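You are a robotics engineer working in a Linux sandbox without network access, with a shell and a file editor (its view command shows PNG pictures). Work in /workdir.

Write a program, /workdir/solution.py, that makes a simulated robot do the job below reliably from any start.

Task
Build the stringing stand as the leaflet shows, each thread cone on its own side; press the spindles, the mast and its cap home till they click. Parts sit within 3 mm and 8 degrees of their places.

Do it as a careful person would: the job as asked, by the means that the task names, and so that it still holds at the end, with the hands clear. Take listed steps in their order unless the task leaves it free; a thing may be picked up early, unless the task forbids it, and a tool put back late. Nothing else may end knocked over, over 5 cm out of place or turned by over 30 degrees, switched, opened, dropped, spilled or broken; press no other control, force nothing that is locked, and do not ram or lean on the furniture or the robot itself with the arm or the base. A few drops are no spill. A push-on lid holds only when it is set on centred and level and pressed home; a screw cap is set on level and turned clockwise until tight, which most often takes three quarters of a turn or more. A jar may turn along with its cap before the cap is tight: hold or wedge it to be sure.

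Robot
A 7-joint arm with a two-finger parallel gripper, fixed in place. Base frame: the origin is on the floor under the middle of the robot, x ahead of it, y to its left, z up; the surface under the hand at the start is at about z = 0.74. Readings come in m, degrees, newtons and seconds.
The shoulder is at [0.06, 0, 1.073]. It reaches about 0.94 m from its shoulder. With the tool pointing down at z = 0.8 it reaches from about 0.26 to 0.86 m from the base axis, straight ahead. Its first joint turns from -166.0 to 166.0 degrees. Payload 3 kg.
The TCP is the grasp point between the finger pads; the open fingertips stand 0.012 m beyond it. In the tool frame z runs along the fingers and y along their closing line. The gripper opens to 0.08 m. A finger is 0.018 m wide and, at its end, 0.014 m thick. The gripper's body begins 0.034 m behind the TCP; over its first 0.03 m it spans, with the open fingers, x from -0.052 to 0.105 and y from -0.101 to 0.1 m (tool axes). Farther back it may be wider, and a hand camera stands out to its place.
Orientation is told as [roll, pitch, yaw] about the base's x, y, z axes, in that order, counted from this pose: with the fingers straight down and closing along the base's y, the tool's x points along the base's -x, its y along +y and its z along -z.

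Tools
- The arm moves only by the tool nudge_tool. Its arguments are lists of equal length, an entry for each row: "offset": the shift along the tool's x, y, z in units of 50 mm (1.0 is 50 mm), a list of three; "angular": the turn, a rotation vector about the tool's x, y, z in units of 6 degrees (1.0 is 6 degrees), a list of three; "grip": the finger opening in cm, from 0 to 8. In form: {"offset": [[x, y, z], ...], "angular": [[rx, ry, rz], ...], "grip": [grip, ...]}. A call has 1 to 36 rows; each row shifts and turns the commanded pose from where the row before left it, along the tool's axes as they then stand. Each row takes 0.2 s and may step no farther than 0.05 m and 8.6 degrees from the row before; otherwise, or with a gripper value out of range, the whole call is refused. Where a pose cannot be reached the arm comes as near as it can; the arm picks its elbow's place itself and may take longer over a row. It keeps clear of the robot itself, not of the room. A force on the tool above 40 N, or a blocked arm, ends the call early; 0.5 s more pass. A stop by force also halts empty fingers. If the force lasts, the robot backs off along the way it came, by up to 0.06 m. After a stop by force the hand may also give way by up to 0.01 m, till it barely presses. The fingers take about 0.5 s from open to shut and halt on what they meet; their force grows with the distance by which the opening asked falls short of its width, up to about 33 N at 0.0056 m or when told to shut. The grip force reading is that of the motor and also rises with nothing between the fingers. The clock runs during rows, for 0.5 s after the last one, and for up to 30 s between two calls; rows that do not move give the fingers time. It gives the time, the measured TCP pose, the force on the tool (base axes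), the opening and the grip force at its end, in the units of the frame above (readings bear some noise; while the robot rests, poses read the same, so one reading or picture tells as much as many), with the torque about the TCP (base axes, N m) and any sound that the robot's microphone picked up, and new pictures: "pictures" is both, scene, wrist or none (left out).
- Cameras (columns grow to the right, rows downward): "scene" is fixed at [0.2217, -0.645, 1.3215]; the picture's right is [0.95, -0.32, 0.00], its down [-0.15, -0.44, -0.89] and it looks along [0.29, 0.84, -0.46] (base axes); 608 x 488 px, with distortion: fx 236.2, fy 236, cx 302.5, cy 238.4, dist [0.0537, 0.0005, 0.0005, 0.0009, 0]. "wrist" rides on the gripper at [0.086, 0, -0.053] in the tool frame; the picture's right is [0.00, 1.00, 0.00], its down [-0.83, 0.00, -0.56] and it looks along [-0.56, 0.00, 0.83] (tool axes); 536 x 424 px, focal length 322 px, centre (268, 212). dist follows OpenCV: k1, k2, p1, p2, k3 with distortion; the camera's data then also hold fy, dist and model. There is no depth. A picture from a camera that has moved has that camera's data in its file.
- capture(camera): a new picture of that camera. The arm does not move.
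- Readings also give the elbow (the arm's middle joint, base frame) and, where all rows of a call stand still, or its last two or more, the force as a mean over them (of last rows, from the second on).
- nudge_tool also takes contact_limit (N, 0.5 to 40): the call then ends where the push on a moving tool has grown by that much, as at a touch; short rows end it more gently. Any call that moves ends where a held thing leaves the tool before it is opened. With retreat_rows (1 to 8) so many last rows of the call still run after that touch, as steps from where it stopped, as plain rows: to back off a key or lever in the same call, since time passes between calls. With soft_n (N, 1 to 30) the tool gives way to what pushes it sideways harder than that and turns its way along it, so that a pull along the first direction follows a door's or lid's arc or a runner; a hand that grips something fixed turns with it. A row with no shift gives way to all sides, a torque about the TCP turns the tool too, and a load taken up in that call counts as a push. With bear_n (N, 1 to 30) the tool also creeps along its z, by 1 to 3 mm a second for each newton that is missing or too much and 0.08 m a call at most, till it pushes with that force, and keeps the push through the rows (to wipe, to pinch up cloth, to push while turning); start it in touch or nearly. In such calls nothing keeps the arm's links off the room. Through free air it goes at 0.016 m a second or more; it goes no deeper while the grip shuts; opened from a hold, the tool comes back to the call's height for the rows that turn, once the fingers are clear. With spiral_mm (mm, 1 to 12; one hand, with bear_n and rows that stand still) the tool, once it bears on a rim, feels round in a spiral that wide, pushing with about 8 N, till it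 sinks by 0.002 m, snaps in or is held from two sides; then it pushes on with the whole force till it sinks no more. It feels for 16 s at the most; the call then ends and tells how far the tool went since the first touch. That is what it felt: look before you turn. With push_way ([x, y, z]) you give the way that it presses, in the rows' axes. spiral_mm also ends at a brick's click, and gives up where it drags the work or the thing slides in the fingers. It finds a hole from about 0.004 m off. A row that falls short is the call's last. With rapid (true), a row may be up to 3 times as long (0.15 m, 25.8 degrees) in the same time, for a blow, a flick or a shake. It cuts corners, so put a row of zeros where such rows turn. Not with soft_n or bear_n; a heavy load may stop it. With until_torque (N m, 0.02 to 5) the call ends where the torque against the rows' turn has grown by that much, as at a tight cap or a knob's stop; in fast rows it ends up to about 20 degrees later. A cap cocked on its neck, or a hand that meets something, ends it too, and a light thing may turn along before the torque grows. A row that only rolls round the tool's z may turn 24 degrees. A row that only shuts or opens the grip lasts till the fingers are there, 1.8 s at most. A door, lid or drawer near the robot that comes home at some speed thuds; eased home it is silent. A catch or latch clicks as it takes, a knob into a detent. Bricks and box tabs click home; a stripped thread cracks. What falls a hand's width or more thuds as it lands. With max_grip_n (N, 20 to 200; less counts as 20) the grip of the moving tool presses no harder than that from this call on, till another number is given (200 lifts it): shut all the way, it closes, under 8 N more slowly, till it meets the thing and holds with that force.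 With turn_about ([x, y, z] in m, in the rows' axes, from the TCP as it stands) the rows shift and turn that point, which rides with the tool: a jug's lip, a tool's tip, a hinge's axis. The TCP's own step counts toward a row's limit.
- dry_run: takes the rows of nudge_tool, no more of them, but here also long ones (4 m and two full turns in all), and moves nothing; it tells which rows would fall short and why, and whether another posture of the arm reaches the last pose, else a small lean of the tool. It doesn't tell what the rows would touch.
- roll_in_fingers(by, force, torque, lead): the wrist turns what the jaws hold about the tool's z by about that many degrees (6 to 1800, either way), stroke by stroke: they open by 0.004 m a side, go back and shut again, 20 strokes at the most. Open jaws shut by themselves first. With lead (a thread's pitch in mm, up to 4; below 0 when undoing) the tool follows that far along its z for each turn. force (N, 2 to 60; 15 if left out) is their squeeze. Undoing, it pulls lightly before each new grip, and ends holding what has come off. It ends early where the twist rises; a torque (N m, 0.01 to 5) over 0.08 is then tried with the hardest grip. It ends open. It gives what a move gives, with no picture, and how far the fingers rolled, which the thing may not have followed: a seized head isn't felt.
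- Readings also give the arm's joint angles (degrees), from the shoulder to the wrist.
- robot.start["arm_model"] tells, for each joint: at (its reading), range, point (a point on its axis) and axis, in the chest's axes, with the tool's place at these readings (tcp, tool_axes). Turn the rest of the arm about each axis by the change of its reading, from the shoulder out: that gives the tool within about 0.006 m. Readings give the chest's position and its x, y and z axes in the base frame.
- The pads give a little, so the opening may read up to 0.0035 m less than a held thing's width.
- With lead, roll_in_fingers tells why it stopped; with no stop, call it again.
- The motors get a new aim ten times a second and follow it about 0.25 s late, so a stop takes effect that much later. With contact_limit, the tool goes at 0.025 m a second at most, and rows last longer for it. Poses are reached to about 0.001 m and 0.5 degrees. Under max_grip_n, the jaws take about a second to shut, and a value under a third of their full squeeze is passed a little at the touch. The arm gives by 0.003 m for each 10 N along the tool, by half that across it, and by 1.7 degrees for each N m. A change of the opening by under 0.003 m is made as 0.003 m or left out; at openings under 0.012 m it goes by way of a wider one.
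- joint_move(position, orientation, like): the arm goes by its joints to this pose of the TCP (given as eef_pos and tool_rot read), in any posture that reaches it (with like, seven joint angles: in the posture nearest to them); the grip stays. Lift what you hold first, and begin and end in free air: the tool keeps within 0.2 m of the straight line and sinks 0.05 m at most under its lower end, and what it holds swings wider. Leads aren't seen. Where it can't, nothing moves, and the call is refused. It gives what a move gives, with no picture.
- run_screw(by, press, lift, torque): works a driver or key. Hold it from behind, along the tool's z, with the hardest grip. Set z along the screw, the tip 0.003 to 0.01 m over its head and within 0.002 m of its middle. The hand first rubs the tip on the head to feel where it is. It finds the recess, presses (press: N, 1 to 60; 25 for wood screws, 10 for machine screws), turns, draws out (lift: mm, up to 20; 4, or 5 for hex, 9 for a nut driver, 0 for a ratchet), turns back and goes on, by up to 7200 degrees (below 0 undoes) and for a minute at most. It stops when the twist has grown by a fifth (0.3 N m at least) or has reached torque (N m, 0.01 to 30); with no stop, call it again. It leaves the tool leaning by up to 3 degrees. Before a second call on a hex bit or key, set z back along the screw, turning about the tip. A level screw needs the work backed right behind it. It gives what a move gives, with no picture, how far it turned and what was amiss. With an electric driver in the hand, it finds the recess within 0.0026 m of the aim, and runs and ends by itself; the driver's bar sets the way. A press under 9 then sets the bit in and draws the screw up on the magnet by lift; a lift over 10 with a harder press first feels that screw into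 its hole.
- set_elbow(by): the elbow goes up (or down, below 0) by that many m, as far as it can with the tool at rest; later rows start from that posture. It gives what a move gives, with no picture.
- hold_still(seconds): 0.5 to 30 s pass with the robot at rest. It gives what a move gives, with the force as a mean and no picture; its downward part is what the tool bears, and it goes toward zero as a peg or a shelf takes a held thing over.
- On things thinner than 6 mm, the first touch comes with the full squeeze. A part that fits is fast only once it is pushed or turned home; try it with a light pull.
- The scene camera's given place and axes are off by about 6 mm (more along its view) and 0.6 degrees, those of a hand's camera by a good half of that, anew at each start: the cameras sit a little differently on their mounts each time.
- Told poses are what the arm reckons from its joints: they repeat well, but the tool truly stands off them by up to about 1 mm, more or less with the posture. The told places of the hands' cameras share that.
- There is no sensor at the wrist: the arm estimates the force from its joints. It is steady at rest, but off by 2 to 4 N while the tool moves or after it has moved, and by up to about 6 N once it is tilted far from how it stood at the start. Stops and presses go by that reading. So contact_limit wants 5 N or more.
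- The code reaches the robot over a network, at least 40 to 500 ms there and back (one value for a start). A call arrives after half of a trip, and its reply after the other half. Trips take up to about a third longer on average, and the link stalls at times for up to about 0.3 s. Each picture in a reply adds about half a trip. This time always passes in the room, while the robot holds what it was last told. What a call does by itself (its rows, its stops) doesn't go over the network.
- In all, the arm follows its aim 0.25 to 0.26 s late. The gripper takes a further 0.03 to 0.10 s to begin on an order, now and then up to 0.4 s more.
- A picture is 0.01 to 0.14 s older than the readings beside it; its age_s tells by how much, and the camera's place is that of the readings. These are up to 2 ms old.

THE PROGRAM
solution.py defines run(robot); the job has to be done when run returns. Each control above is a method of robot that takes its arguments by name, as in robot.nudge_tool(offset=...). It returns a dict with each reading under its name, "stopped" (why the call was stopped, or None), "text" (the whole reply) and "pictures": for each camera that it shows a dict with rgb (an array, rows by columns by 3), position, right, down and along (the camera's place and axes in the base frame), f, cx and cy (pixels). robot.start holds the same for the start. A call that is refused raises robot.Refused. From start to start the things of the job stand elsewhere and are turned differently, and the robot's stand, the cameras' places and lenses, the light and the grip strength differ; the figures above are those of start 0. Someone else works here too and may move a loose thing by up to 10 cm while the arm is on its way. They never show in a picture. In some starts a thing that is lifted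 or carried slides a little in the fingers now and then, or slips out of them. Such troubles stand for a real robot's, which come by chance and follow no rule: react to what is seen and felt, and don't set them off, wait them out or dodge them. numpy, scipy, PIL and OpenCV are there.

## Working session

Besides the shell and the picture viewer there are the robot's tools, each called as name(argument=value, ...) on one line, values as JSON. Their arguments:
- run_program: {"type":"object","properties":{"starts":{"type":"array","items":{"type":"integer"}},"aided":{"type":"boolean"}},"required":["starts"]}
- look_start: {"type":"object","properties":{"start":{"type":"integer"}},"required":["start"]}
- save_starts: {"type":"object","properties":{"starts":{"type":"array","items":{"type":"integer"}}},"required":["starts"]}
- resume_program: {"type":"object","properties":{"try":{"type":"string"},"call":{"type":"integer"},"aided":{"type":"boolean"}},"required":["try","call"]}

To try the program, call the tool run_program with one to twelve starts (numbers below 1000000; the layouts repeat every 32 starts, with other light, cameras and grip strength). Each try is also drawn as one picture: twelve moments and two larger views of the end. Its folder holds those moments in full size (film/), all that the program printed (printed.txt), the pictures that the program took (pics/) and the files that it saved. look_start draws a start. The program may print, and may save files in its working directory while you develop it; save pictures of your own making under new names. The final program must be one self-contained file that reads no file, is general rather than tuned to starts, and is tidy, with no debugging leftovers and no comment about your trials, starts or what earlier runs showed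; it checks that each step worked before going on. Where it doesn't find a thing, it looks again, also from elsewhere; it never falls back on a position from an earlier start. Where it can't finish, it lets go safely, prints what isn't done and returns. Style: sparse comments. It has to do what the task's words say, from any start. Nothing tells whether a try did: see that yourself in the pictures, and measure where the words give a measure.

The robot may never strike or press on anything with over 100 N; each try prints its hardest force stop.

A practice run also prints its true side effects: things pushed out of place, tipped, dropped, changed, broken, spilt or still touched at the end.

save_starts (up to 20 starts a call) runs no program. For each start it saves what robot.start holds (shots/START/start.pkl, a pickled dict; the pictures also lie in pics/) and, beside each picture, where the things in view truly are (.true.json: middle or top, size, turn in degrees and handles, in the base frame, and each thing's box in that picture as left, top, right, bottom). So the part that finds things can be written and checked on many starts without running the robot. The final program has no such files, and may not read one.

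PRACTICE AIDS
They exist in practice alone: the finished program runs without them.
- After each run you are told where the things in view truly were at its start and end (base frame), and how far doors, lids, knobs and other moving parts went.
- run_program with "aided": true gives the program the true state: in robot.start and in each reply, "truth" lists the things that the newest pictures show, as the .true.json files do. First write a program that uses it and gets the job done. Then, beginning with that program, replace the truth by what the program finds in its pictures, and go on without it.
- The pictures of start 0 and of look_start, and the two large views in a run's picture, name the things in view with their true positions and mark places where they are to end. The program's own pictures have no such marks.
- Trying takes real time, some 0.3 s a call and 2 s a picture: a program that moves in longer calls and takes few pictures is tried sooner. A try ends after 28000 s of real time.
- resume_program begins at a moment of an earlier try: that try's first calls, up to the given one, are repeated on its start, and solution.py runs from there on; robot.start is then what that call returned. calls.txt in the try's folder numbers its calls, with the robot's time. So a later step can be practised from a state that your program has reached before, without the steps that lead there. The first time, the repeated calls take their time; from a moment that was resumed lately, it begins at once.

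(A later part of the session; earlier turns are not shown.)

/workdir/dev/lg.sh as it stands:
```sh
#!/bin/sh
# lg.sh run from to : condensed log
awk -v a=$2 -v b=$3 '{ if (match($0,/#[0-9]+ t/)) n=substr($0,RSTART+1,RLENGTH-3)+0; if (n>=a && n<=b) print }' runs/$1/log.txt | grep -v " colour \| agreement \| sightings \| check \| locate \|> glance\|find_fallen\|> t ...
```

```bash
cd /workdir && dev/lg.sh 025_start74 225 800 130 | grep -v "^fit_\|^> sight\|^< \|^#.* x[12] \|> mount\|> fetch\|> make_room\|> take_hold\|> review" | head -220
```

```text
#226 t585.1 x10 [0.4791, -0.5173, 0.85] [-0.4, 14.7, -50.7] F[1.7, -0.8, -0.9] w0.012 stopped in row 6:  changed by as much as was
#227 t586.6 x3 [0.479, -0.5174, 0.8547] [-0.5, 14.7, -50.7] F[-0.3, -0.5, -1.9] w0.012 
#231 t592.0 x9 [0.4797, -0.5146, 0.8499] [-0.3, 14.9, -50.6] F[0.7, -1.6, -1.3] w0.012 stopped in row 5:  changed by as much as wa
#232 t593.5 x3 [0.4792, -0.5146, 0.8543] [-0.2, 14.9, -50.6] F[1.5, -0.9, -2.0] w0.012 
#237 t600.4 x9 [0.4823, -0.5185, 0.8499] [-0.2, 14.8, -50.6] F[2.1, 0.0, -2.0] w0.012 stopped in row 6:  changed by as much as was
#238 t601.9 x3 [0.4822, -0.5184, 0.8542] [-0.2, 14.8, -50.6] F[1.4, 0.7, -3.9] w0.012 
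#243 t608.0 x8 [0.4784, -0.5148, 0.8499] [-0.2, 14.9, -50.6] F[1.4, 1.6, -1.7] w0.012 stopped in row 3:  changed by as much as was
#244 t609.5 x3 [0.4782, -0.5145, 0.8546] [-0.2, 14.9, -50.6] F[1.8, 1.9, -3.1] w0.012 
!! Trouble insert it doesn't go in
> recover it doesn't go in spindle for the violet cone
#245 t611.6 x6 [0.4789, -0.5145, 0.9054] [-0.2, 14.9, -50.6] F[1.3, -0.3, -3.2] w0.012 
> put_down spindle[0.4765 -0.5123 0.8260 y24.0 t2.2]
#247 t616.4 x10 [0.2917, -0.4638, 0.9171] [-0.2, 14.6, -45.7] F[0.6, 0.5, -2.7] w0.012 
#248 t619.5 x11 [0.2915, -0.4647, 0.8677] [0.5, 14.6, -45.5] F[1.3, 0.7, -1.0] w0.012 
#250 t625.6 x19 [0.292, -0.4659, 0.8375] [-0.2, 14.7, -45.7] F[0.1, 1.1, -2.4] w0.012 stopped in row 19:  changed by as much as wa
> release spindle[0.2923 -0.4667 0.7394 y28.9 t0.3] [0.2917 -0.4655 0.7400 y-63.5 t0.0] None
#252 t629.7 x8 [0.2959, -0.4695, 0.8948] [-0.2, 14.7, -45.7] F[2.4, 0.6, -1.8] w0.0249 
choose spindle for the violet cone -> (spindle[0.2917 -0.4655 0.7400 y-63.5 t0.0] (0.2917 -0.4655 0.8190 y-45.5 p15.0)) s0.62
> retrace spindle[0.2917 -0.4655 0.7400 y-63.5 t0.0]
tell_ends (view261 view264 view267) (view254 view256 view258) spindle[0.2917 -0.4664 0.7390 y0.2 t0.1] -> True s0.08
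choose spindle for the violet cone -> (spindle[0.2918 -0.4660 0.7403 y-0.2 t0.1] (0.2917 -0.4658 0.8193 y-69.6 p15.0)) s0.08
> pick spindle[0.2918 -0.4660 0.7403 y-0.2 t0.1] (0.2917 -0.4658 0.8193 y-69.6 p15.0)
#268 t686.1 x8 [0.2919, -0.4658, 0.8871] [0.1, 15.5, -69.1] F[1.6, 0.4, -1.5] w0.0348 
#269 t687.8 x4 [0.2917, -0.4653, 0.8722] [-0.1, 15.1, -70.0] F[2.4, 1.5, -1.5] w0.0348 
#271 t691.9 x12 [0.2923, -0.4663, 0.8213] [0.3, 14.8, -69.4] F[0.9, -0.9, -2.1] w0.0348 
#274 t696.3 x4 [0.2911, -0.4658, 0.8501] [0.3, 14.8, -69.4] F[2.2, 0.8, -2.4] w0.0122 
> line_up spindle[0.2916 -0.4659 0.7710 y-0.2 t0.3] spindle for the violet cone
#275 t699.4 x10 [0.4788, -0.5156, 0.9246] [-0.2, 15.0, -51.1] F[1.7, -0.6, -1.4] w0.0122 
#276 t702.4 x11 [0.4783, -0.515, 0.8742] [0.1, 14.7, -51.1] F[1.3, -0.8, -1.8] w0.0122 
#278 t705.6 x5 [0.4783, -0.5151, 0.8549] [0.1, 14.7, -50.6] F[2.2, 1.4, -1.5] w0.0122 
> insert spindle[0.4792 -0.5145 0.7710 y18.6 t0.1] spindle for the violet cone
#281 t710.4 x8 [0.4775, -0.5145, 0.8398] [0.1, 14.7, -50.6] F[3.5, 0.6, -2.4] w0.0122 
#282 t711.9 x3 [0.4788, -0.5145, 0.8316] [0.0, 14.8, -50.6] F[1.5, 1.4, -0.1] w0.0122 
> press 
> release spindle[0.4793 -0.5153 0.7511 y18.7 t0.0] [0.0700 0.0200 0.0110 y0.0 t0.0] base[0.5043 -0.4460 0.7400 y-126.4 t0.0]
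#290 t724.1 x6 [0.4794, -0.5143, 0.8801] [-0.3, 14.5, -50.5] F[2.3, 1.0, -1.8] w0.0253 
shows view291 spindle[0.4789 -0.5142 0.7510 y-126.4 t0.0] -> True s0.82
> carry_out seat for the lime cone
choose seat for the lime cone -> (seat[0.5979 -0.2573 0.7400 y0.0 t0.0] (0.5979 -0.2573 0.7565 y4.4 p20.0)) s0.82
#292 t730.3 x12 [0.5447, -0.2334, 1.1308] [0.5, 15.0, -25.5] F[3.0, -0.3, -1.5] w0.0253 
choose seat for the lime cone -> (seat[0.5967 -0.2579 0.7400 y0.0 t0.0] (0.5967 -0.2579 0.7565 y4.3 p20.0)) s0.76
> pick seat[0.5967 -0.2579 0.7400 y0.0 t0.0] (0.5967 -0.2579 0.7565 y4.3 p20.0)
#294 t736.0 x9 [0.5958, -0.2583, 0.8456] [-0.1, 20.3, 4.0] F[2.2, -0.5, -1.6] w0.0775 
#295 t739.4 x12 [0.5964, -0.2585, 0.7941] [-0.3, 19.8, 4.4] F[2.6, 0.5, -1.5] w0.0775 
#297 t742.9 x9 [0.5974, -0.2568, 0.758] [0.4, 20.2, 4.6] F[2.5, -0.1, -1.5] w0.0775 
#300 t747.6 x4 [0.5974, -0.2571, 0.7868] [0.4, 20.2, 4.6] F[0.4, 0.5, -2.4] w0.0545 
> line_up seat[0.5973 -0.2570 0.7698 y0.0 t0.4] seat for the lime cone
#301 t750.6 x9 [0.5608, -0.4031, 0.9007] [-0.1, 20.2, -15.1] F[2.6, 0.9, -2.2] w0.0545 
#304 t755.4 x5 [0.5618, -0.4023, 0.878] [0.3, 20.2, -14.3] F[3.1, 0.0, -1.2] w0.0545 
> insert seat[0.5617 -0.4010 0.8570 y-18.9 t0.1] seat for the lime cone
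#310 t763.5 x5 [0.562, -0.4018, 0.8628] [0.3, 20.2, -14.3] F[2.3, 1.0, -2.2] w0.0545 
#311 t767.0 x13 [0.5615, -0.4019, 0.825] [0.3, 20.2, -14.3] F[0.2, 1.7, -1.2] w0.0545 
> release seat[0.5612 -0.4018 0.8084 y-19.0 t0.1] [-0.0700 0.0200 0.0260 y0.0 t0.0] base[0.5037 -0.4465 0.7400 y-126.3 t0.0]
#313 t770.4 x5 [0.5617, -0.4017, 0.8631] [-0.2, 20.2, -14.5] F[1.5, 1.5, -1.5] w0.0674 
shows view314 seat[0.5613 -0.4020 0.7660 y-126.3 t0.0] -> True s0.48
> carry_out seat for the violet cone
choose seat for the violet cone -> (seat[0.2703 -0.3657 0.7400 y0.0 t0.0] (0.2703 -0.3657 0.7565 y-48.1 p20.0)) s0.48
#315 t775.6 x12 [0.2695, -0.3645, 1.1302] [0.2, 15.1, -60.1] F[3.6, -0.3, -1.9] w0.0674 
choose seat for the violet cone -> (seat[0.2694 -0.3661 0.7400 y0.0 t0.0] (0.2694 -0.3661 0.7565 y-48.2 p20.0)) s0.79
> pick seat[0.2694 -0.3661 0.7400 y0.0 t0.0] (0.2694 -0.3661 0.7565 y-48.2 p20.0)
#317 t780.6 x9 [0.2689, -0.3669, 0.8437] [-0.2, 20.3, -48.1] F[0.7, 1.0, -3.4] w0.0775 
#318 t783.7 x11 [0.2694, -0.3659, 0.7949] [0.2, 19.9, -48.1] F[3.0, 1.1, -2.2] w0.0775 
#320 t787.2 x9 [0.2708, -0.3661, 0.759] [0.2, 19.8, -48.1] F[2.3, 1.1, -1.6] w0.0775 
#323 t791.6 x4 [0.2705, -0.3665, 0.7865] [0.2, 19.8, -48.2] F[2.2, 0.6, -2.4] w0.0543 
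> line_up seat[0.2705 -0.3665 0.7703 y-0.0 t0.2] seat for the violet cone
#324 t794.6 x12 [0.4036, -0.4724, 0.9002] [-0.4, 20.1, -50.3] F[2.0, 0.1, -2.2] w0.0 stopped in row 10: the held thing left the to
!! Trouble travel it slipped in the fingers
> recover it slipped in the fingers seat for the violet cone
#325 t796.7 x6 [0.4035, -0.4723, 0.9505] [0.0, 20.3, -50.2] F[1.5, 0.6, -2.6] w0.0 
choose seat for the violet cone -> (seat[0.4036 -0.4724 0.7400 y-1.9 t0.0] None) s0.54
> retrace seat[0.4036 -0.4724 0.7400 y-1.9 t0.0]
tell_ends (view334 view337 view340) (view327 view329 view331) seat[0.3547 -0.4431 0.7384 y-1.9 t0.2] -> True s0.09
choose seat for the violet cone -> (seat[0.3551 -0.4431 0.7399 y0.3 t0.6] (0.3549 -0.4431 0.7560 y-20.3 p15.0)) s0.09
> pick seat[0.3551 -0.4431 0.7399 y0.3 t0.6] (0.3549 -0.4431 0.7560 y-20.3 p15.0)
#347 t855.4 x4 [0.3549, -0.4423, 0.7853] [0.3, 14.9, -20.3] F[2.0, 0.5, -2.3] w0.0547 
> line_up seat[0.3553 -0.4424 0.7699 y0.3 t0.7] seat for the violet cone
#348 t858.4 x9 [0.4791, -0.5136, 0.8996] [-0.3, 15.5, -50.9] F[1.3, 1.0, -2.2] w0.0547 
#351 t863.0 x5 [0.4789, -0.5149, 0.8769] [0.2, 15.1, -50.8] F[1.7, 0.2, -1.3] w0.0547 
> insert seat[0.4790 -0.5138 0.8571 y-30.3 t0.2] seat for the violet cone
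#355 t869.1 x7 [0.479, -0.5155, 0.8609] [0.2, 15.1, -50.8] F[1.9, 0.6, -1.4] w0.0547 
#356 t872.6 x13 [0.4791, -0.5144, 0.8239] [0.2, 15.1, -50.8] F[1.6, 1.7, -2.1] w0.0547 
> release seat[0.4793 -0.5144 0.8088 y-30.2 t0.2] [0.0700 0.0200 0.0260 y0.0 t0.0] base[0.5043 -0.4460 0.7400 y-126.3 t0.0]
#358 t876.0 x5 [0.4789, -0.5143, 0.8618] [0.2, 15.1, -50.8] F[2.1, 0.3, -2.1] w0.0676 
shows view359 seat[0.4789 -0.5142 0.7660 y-126.3 t0.0] -> True s0.43
> carry_out lime cone
choose lime cone -> (lime[0.5232 -0.1484 0.7400 y0.0 t0.0] (0.5232 -0.1484 0.8310 y0.2 p15.0)) s0.43
#360 t881.2 x14 [0.4672, -0.1297, 1.1293] [-0.2, 15.2, -18.0] F[1.8, 0.9, -1.7] w0.0676 
choose lime cone -> (lime[0.5227 -0.1485 0.7400 y0.0 t0.0] (0.5227 -0.1485 0.8310 y0.2 p15.0)) s0.71
> pick lime[0.5227 -0.1485 0.7400 y0.0 t0.0] (0.5227 -0.1485 0.8310 y0.2 p15.0)
#362 t885.2 x7 [0.5232, -0.1487, 0.8884] [0.0, 14.8, 0.4] F[2.2, -0.1, -1.0] w0.0676 
#365 t890.6 x13 [0.5236, -0.1477, 0.8324] [0.1, 15.1, 0.5] F[2.0, 0.3, -2.0] w0.0676 
#368 t894.9 x4 [0.5231, -0.1478, 0.8609] [0.1, 15.1, 0.5] F[2.1, 0.2, -2.9] w0.0441 
> line_up lime[0.5232 -0.1476 0.7697 y0.0 t0.1] lime cone
#369 t898.5 x12 [0.5598, -0.4024, 0.973] [0.1, 15.1, -20.8] F[1.0, 1.0, -3.2] w0.0441 
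#372 t903.1 x5 [0.562, -0.4021, 0.9529] [-0.1, 14.6, -21.0] F[1.9, -0.1, -2.6] w0.0441 
> insert lime[0.5613 -0.4021 0.8568 y-21.4 t0.4] lime cone
#378 t911.5 x6 [0.5613, -0.4022, 0.9368] [-0.1, 14.6, -21.0] F[1.3, 0.1, -3.9] w0.0441 
#379 t917.2 x24 [0.5601, -0.4017, 0.8681] [-0.1, 14.8, -21.0] F[2.0, 0.1, 0.0] w0.0441 
> release lime[0.5598 -0.4020 0.7774 y-21.4 t0.5] [-0.0700 0.0200 0.0370 y0.0 t0.0] base[0.5039 -0.4463 0.7400 y-126.3 t0.0]
#381 t920.8 x7 [0.5596, -0.4018, 0.9237] [-0.1, 14.7, -21.0] F[2.1, 0.2, -4.5] w0.058 
shows view382 lime[0.5615 -0.4018 0.7770 y-126.3 t0.0] -> True s0.60
> carry_out violet cone
choose violet cone -> (violet[0.4170 -0.2612 0.7400 y0.0 t0.0] (0.4170 -0.2612 0.8310 y-18.2 p15.0)) s0.60
#383 t925.8 x9 [0.3988, -0.2475, 1.1307] [-0.2, 15.0, -36.3] F[1.8, -1.6, -2.3] w0.058 
choose violet cone -> (violet[0.4176 -0.2612 0.7400 y0.0 t0.0] (0.4176 -0.2612 0.8310 y-18.1 p15.0)) s0.73
> pick violet[0.4176 -0.2612 0.7400 y0.0 t0.0] (0.4176 -0.2612 0.8310 y-18.1 p15.0)
#385 t929.9 x7 [0.4186, -0.2608, 0.8869] [0.5, 15.3, -18.0] F[2.1, -0.3, -2.9] w0.068 
#388 t935.4 x13 [0.4184, -0.2614, 0.8329] [0.0, 15.1, -18.2] F[3.1, -1.0, -2.5] w0.068 
#391 t939.8 x4 [0.4184, -0.2608, 0.8611] [0.0, 15.1, -18.1] F[2.2, 0.8, -2.8] w0.0458 
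> line_up violet[0.4182 -0.2607 0.7696 y0.0 t0.0] violet cone
#392 t943.4 x12 [0.4782, -0.5158, 0.9738] [-0.1, 15.2, -57.0] F[1.1, 0.4, -3.0] w0.0458 
#395 t948.0 x5 [0.4789, -0.5155, 0.9528] [-0.1, 14.6, -56.9] F[1.4, 0.2, -4.6] w0.0458 
> insert violet[0.4781 -0.5141 0.8579 y-38.7 t0.4] violet cone
#401 t956.4 x6 [0.4789, -0.5149, 0.9371] [-0.1, 14.6, -56.9] F[2.0, 1.4, -3.3] w0.0458 
#402 t962.1 x24 [0.4782, -0.5145, 0.8686] [-0.1, 14.7, -56.9] F[1.6, 1.3, -1.4] w0.0458 
> release violet[0.4778 -0.5143 0.7778 y-38.7 t0.3] [0.0700 0.0200 0.0370 y0.0 t0.0] base[0.5037 -0.4467 0.7400 y-126.3 t0.0]
#404 t966.0 x7 [0.4772, -0.5137, 0.9237] [-0.1, 14.6, -56.9] F[1.6, -0.6, -3.3] w0.0578 
shows view405 violet[0.4784 -0.5149 0.7770 y-126.3 t0.0] -> True s0.66
> carry_out mast
choose mast -> (mast[0.2735 -0.6882 0.7510 y-136.3 t0.0] (0.2735 -0.6882 0.9210 y-46.3 p10.0)) s0.66
#406 t969.6 x8 [0.2859, -0.5777, 1.1311] [0.3, 15.3, -69.0] F[2.0, 0.2, -2.9] w0.0578 
choose mast -> (mast[0.2740 -0.6868 0.7510 y-136.5 t0.0] (0.2740 -0.6868 0.9210 y-46.5 p10.0)) s0.44
> pick mast[0.2740 -0.6868 0.7510 y-136.5 t0.0] (0.2740 -0.6868 0.9210 y-46.5 p10.0)
#408 t972.9 x6 [0.2735, -0.6878, 0.9807] [-0.3, 9.9, -46.4] F[-0.2, 0.2, -2.3] w0.0369 
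#411 t978.4 x13 [0.2753, -0.6868, 0.9229] [0.1, 10.2, -45.9] F[0.6, 0.7, -1.8] w0.0369 
#414 t982.7 x4 [0.2744, -0.6863, 0.9513] [-0.2, 10.0, -46.0] F[1.2, -0.9, -5.2] w0.0093 
!! Trouble pick it slipped in the fingers
> recover it slipped in the fingers mast
#415 t984.9 x6 [0.2745, -0.6865, 1.0011] [-0.2, 10.1, -46.0] F[0.8, 0.5, -3.1] w0.0093 
> put_down mast[0.2741 -0.6870 0.8310 y-136.0 t0.2]
#417 t990.6 x13 [0.2568, -0.3928, 1.0141] [0.3, 9.7, -63.5] F[1.2, 0.6, -1.4] w0.0093 
#418 t993.9 x12 [0.2554, -0.3932, 0.963] [-0.1, 10.1, -63.5] F[1.9, -0.2, -1.2] w0.0093 
#420 t1000.0 x20 [0.2562, -0.3948, 0.9332] [-0.1, 10.0, -63.5] F[2.0, -0.1, -1.8] w0.0093 stopped in row 20:  changed by as much a
> release mast[0.2561 -0.3953 0.7404 y-153.0 t0.2] [0.2560 -0.3939 0.7400 y-63.5 t0.0] None
#422 t1004.0 x8 [0.2575, -0.3975, 0.9913] [-0.1, 10.0, -63.5] F[1.8, 0.7, -1.7] w0.0262 
choose mast -> (mast[0.2560 -0.3939 0.7400 y-63.5 t0.0] (0.2560 -0.3939 0.9100 y-63.5 p15.0)) s0.35
> retrace mast[0.2560 -0.3939 0.7400 y-63.5 t0.0]
tell_ends (view431 view434 view437) (view424 view426 view428) mast[0.2510 -0.3871 0.7443 y-134.9 t90.9] -> True s0.11
choose mast -> (mast[0.2527 -0.3890 0.7462 y141.5 t89.9] None) s0.11
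> relay mast[0.2527 -0.3890 0.7462 y141.5 t89.9]
> pick mast[0.2527 -0.3890 0.7462 y141.5 t89.9] (0.2415 -0.3666 0.7549 y-63.5 p20.0)
#438 t1099.1 x13 [0.241, -0.3666, 0.8425] [-0.2, 20.4, -63.4] F[0.9, 1.7, -1.1] w0.037 
#439 t1102.2 x11 [0.2411, -0.3668, 0.7926] [0.2, 20.1, -63.4] F[-0.4, 0.7, -1.2] w0.037 
#441 t1105.7 x9 [0.2424, -0.367, 0.757] [-0.1, 19.7, -63.4] F[1.4, 0.9, -2.4] w0.037 
#443 t1108.4 x5 [0.2425, -0.367, 0.7549] [-0.1, 19.6, -63.4] F[2.0, 1.0, -2.0] w0.037 stopped in row 3:  changed by as much as was
#446 t1112.8 x4 [0.2426, -0.3669, 0.7859] [-0.1, 19.6, -63.1] F[2.4, 1.0, -3.3] w0.0144 
> put_down mast[0.2537 -0.3887 0.7764 y179.4 t90.0] [0.2309 -0.3751 0.7473 y38.5 t90.0]
#448 t1118.6 x17 [0.2557, -0.3555, 0.8342] [-0.1, 19.7, -141.5] F[-0.9, 2.2, -2.5] w0.0144 
#449 t1121.9 x12 [0.257, -0.3543, 0.7836] [-0.1, 19.6, -141.9] F[1.9, 1.6, -0.7] w0.0144 
#451 t1127.4 x19 [0.2563, -0.3549, 0.7559] [0.1, 22.5, -141.6] F[1.0, 1.4, 0.0] w0.0144 stopped in row 18:  changed by as much as 
> release mast[0.2305 -0.3755 0.7492 y-40.8 t90.0] [0.2309 -0.3751 0.7473 y38.5 t90.0] None
#453 t1131.4 x8 [0.2506, -0.3596, 0.8121] [0.1, 22.5, -141.6] F[1.8, 1.7, -2.0] w0.0264 
choose mast -> (mast[0.2309 -0.3751 0.7473 y38.5 t90.0] None) s0.48
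> retrace mast[0.2309 -0.3751 0.7473 y38.5 t90.0]
tell_ends (view462 view465 view468) (view455 view457 view459) mast[0.2382 -0.3683 0.7460 y130.1 t90.3] -> True s0.11
choose mast -> (mast[0.2389 -0.3695 0.7464 y-53.7 t90.0] None) s0.11
> relay mast[0.2389 -0.3695 0.7464 y-53.7 t90.0]
> pick mast[0.2389 -0.3695 0.7464 y-53.7 t90.0] (0.2966 -0.3242 0.7558 y38.1 p40.0)
#469 t1217.9 x28 [0.2969, -0.3237, 0.8441] [-0.1, 39.7, 38.2] F[3.9, 1.2, -2.4] w0.0378 
#470 t1221.2 x12 [0.296, -0.3238, 0.7933] [-0.4, 40.0, 38.0] F[3.3, 1.3, -3.4] w0.0378 
#472 t1224.7 x9 [0.2975, -0.3236, 0.7572] [0.5, 40.0, 38.0] F[2.1, 0.6, -2.5] w0.0378 
#474 t1227.3 x5 [0.2977, -0.3225, 0.7556] [0.4, 39.9, 38.0] F[2.2, 0.6, -2.0] w0.0378 stopped in row 3:  changed by as much as was
#477 t1231.7 x4 [0.2971, -0.3225, 0.7866] [0.5, 40.0, 38.0] F[3.3, 1.3, -4.6] w0.0144 
> put_down mast[0.2386 -0.3676 0.7765 y147.6 t90.1] [0.3088 -0.3132 0.7400 y-51.5 t0.0]
#479 t1238.2 x21 [0.3002, -0.3199, 0.8943] [-0.3, -50.9, 38.9] F[0.2, 1.3, -1.2] w0.0144 
#480 t1241.5 x12 [0.3012, -0.3197, 0.8442] [0.0, -50.9, 38.4] F[0.3, 2.5, -2.5] w0.0144 
#482 t1247.2 x20 [0.3004, -0.32, 0.8158] [0.0, -50.4, 38.3] F[-0.4, 0.6, -0.7] w0.0144 stopped in row 19:  changed by as much as w
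> release mast[0.3075 -0.3138 0.7418 y38.4 t0.5] [0.3088 -0.3132 0.7400 y-51.5 t0.0] None
#484 t1253.4 x19 [0.2882, -0.3293, 0.9691] [0.0, -50.3, 38.3] F[-0.9, -0.4, -1.9] w0.0264 
choose mast -> (mast[0.3088 -0.3132 0.7400 y-51.5 t0.0] (0.3088 -0.3132 0.9100 y-51.5 p15.0)) s0.42
> retrace mast[0.3088 -0.3132 0.7400 y-51.5 t0.0]
tell_ends (view493 view496 view499) (view486 view488 view490) mast[0.3076 -0.3159 0.7383 y36.8 t0.2] -> True s0.04
choose mast -> (mast[0.3078 -0.3160 0.7395 y37.7 t0.2] (0.3075 -0.3153 0.9095 y-52.3 p15.0)) s0.04
> pick mast[0.3078 -0.3160 0.7395 y37.7 t0.2] (0.3075 -0.3153 0.9095 y-52.3 p15.0)
#500 t1328.3 x9 [0.3064, -0.3154, 0.9692] [0.0, 15.2, -52.5] F[0.4, 0.7, -1.1] w0.0369 
#503 t1333.7 x13 [0.3086, -0.3155, 0.9122] [0.5, 14.7, -52.4] F[2.8, 0.5, -4.7] w0.0369 
#506 t1338.0 x4 [0.3084, -0.3152, 0.9399] [0.1, 15.0, -52.5] F[1.4, 0.7, -4.5] w0.0146 
#507 t1339.7 x3 [0.3073, -0.315, 1.0463] [0.3, 3.2, -52.6] F[0.1, 0.7, -4.5] w0.0146 
DROP mast[0.3290 -0.3420 0.8794 y37.4 t11.7]
#508 t1341.2 x3 [0.3838, -0.3751, 1.0464] [-0.2, -5.2, -46.3] F[1.5, 0.3, -0.7] w0.0266  heard: thud, thud
#509 t1343.4 x6 [0.3839, -0.3751, 1.0663] [-0.1, -5.4, -46.4] F[1.8, -0.2, -2.7] w0.0 
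!! Trouble mount it slipped in the fingers
> recover it slipped in the fingers mast
choose mast -> (mast[0.4008 -0.3930 0.7400 y43.6 t0.0] (0.4008 -0.3930 0.9100 y-46.4 p15.0)) s0.50
> retrace mast[0.4008 -0.3930 0.7400 y43.6 t0.0]
tell_ends (view519 view522 view525) (view512 view514 view516) mast[0.3184 -0.3276 0.7450 y-141.9 t90.0] -> True s0.15
choose mast -> (mast[0.3209 -0.3295 0.7467 y-155.8 t89.7] None) s0.15
> relay mast[0.3209 -0.3295 0.7467 y-155.8 t89.7]
> pick mast[0.3209 -0.3295 0.7467 y-155.8 t89.7] (0.3055 -0.3098 0.7550 y-52.1 p15.0)
#526 t1429.3 x12 [0.3064, -0.3098, 0.8437] [0.1, 14.9, -52.1] F[1.2, 0.8, -1.9] w0.0376 
#527 t1432.6 x12 [0.3047, -0.3097, 0.7932] [0.1, 14.9, -52.1] F[3.0, 1.1, -2.8] w0.0376 
#529 t1436.1 x9 [0.3053, -0.3085, 0.7561] [-0.2, 15.2, -51.2] F[1.7, 0.4, -2.5] w0.0376 
#531 t1438.9 x5 [0.3053, -0.3085, 0.7547] [-0.2, 15.2, -51.2] F[1.1, 1.0, -3.2] w0.0376 stopped in row 4:  changed by as much as w
#534 t1443.3 x4 [0.3056, -0.3086, 0.7852] [-0.2, 15.1, -51.2] F[0.7, 1.0, -3.7] w0.0144 
> put_down mast[0.3217 -0.3286 0.7767 y-159.5 t89.9] [0.6646 -0.2634 0.7473 y156.5 t90.0]
#536 t1448.5 x15 [0.6311, -0.249, 0.8339] [-0.1, 15.2, -23.9] F[2.2, 1.0, -3.3] w0.0144 
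#537 t1451.8 x12 [0.6295, -0.2487, 0.7831] [-0.1, 15.2, -23.4] F[2.2, 0.9, -3.1] w0.0144 
#539 t1457.4 x19 [0.63, -0.2479, 0.7559] [0.1, 17.0, -23.4] F[1.0, 1.0, -2.0] w0.0144 stopped in row 18:  changed by as much as wa
> release mast[0.6645 -0.2633 0.7495 y16.4 t90.3] [0.6646 -0.2634 0.7473 y156.5 t90.0] None
#541 t1461.5 x8 [0.6356, -0.2502, 0.813] [0.1, 17.0, -23.4] F[1.1, 0.9, -3.5] w0.0264 
choose mast -> (mast[0.6646 -0.2634 0.7473 y156.5 t90.0] None) s0.50
> retrace mast[0.6646 -0.2634 0.7473 y156.5 t90.0]
tell_ends (view550 view553 view556) (view543 view545 view547) mast[0.6525 -0.2595 0.7442 y-114.9 t89.9] -> True s0.10
choose mast -> (mast[0.6535 -0.2584 0.7465 y65.4 t90.0] None) s0.10
> relay mast[0.6535 -0.2584 0.7465 y65.4 t90.0]
> pick mast[0.6535 -0.2584 0.7465 y65.4 t90.0] (0.5864 -0.2288 0.7559 y150.2 p35.0)
#557 t1548.1 x36 [0.5852, -0.2284, 0.8875] [0.4, 33.8, 138.0] F[1.5, 0.0, -2.0] w0.0401 
#558 t1549.8 x4 [0.5872, -0.2296, 0.8443] [-0.1, 35.3, 149.9] F[0.7, -0.1, -0.8] w0.0401 
#559 t1553.1 x12 [0.5858, -0.2279, 0.7934] [0.1, 34.9, 150.3] F[0.8, -0.1, -1.6] w0.0401 
#561 t1556.7 x9 [0.5851, -0.2287, 0.7573] [0.0, 35.0, 150.7] F[0.5, 0.0, -0.8] w0.0401 
#563 t1559.6 x5 [0.5852, -0.2284, 0.7555] [0.1, 35.0, 150.7] F[0.1, -0.2, -0.3] w0.0401 stopped in row 4:  changed by as much as w
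#566 t1563.9 x4 [0.5852, -0.2277, 0.7861] [0.1, 35.0, 150.7] F[-0.4, 0.3, -0.6] w0.0 stopped in row 4: the held thing left the too
!! Trouble pick it slipped in the fingers
> recover it slipped in the fingers mast
#567 t1566.0 x6 [0.5853, -0.2275, 0.8361] [0.1, 35.0, 150.7] F[2.1, 1.3, -1.6] w0.0 
choose mast -> (mast[0.6524 -0.2573 0.7465 y65.8 t90.0] None) s0.46
> retrace mast[0.6524 -0.2573 0.7465 y65.8 t90.0]
tell_ends (view576 view579 view582) (view569 view571 view573) mast[0.6535 -0.2660 0.7443 y71.3 t89.2] -> True s0.08
choose mast -> (mast[0.6539 -0.2657 0.7467 y63.2 t90.0] None) s0.08
> relay mast[0.6539 -0.2657 0.7467 y63.2 t90.0]
```

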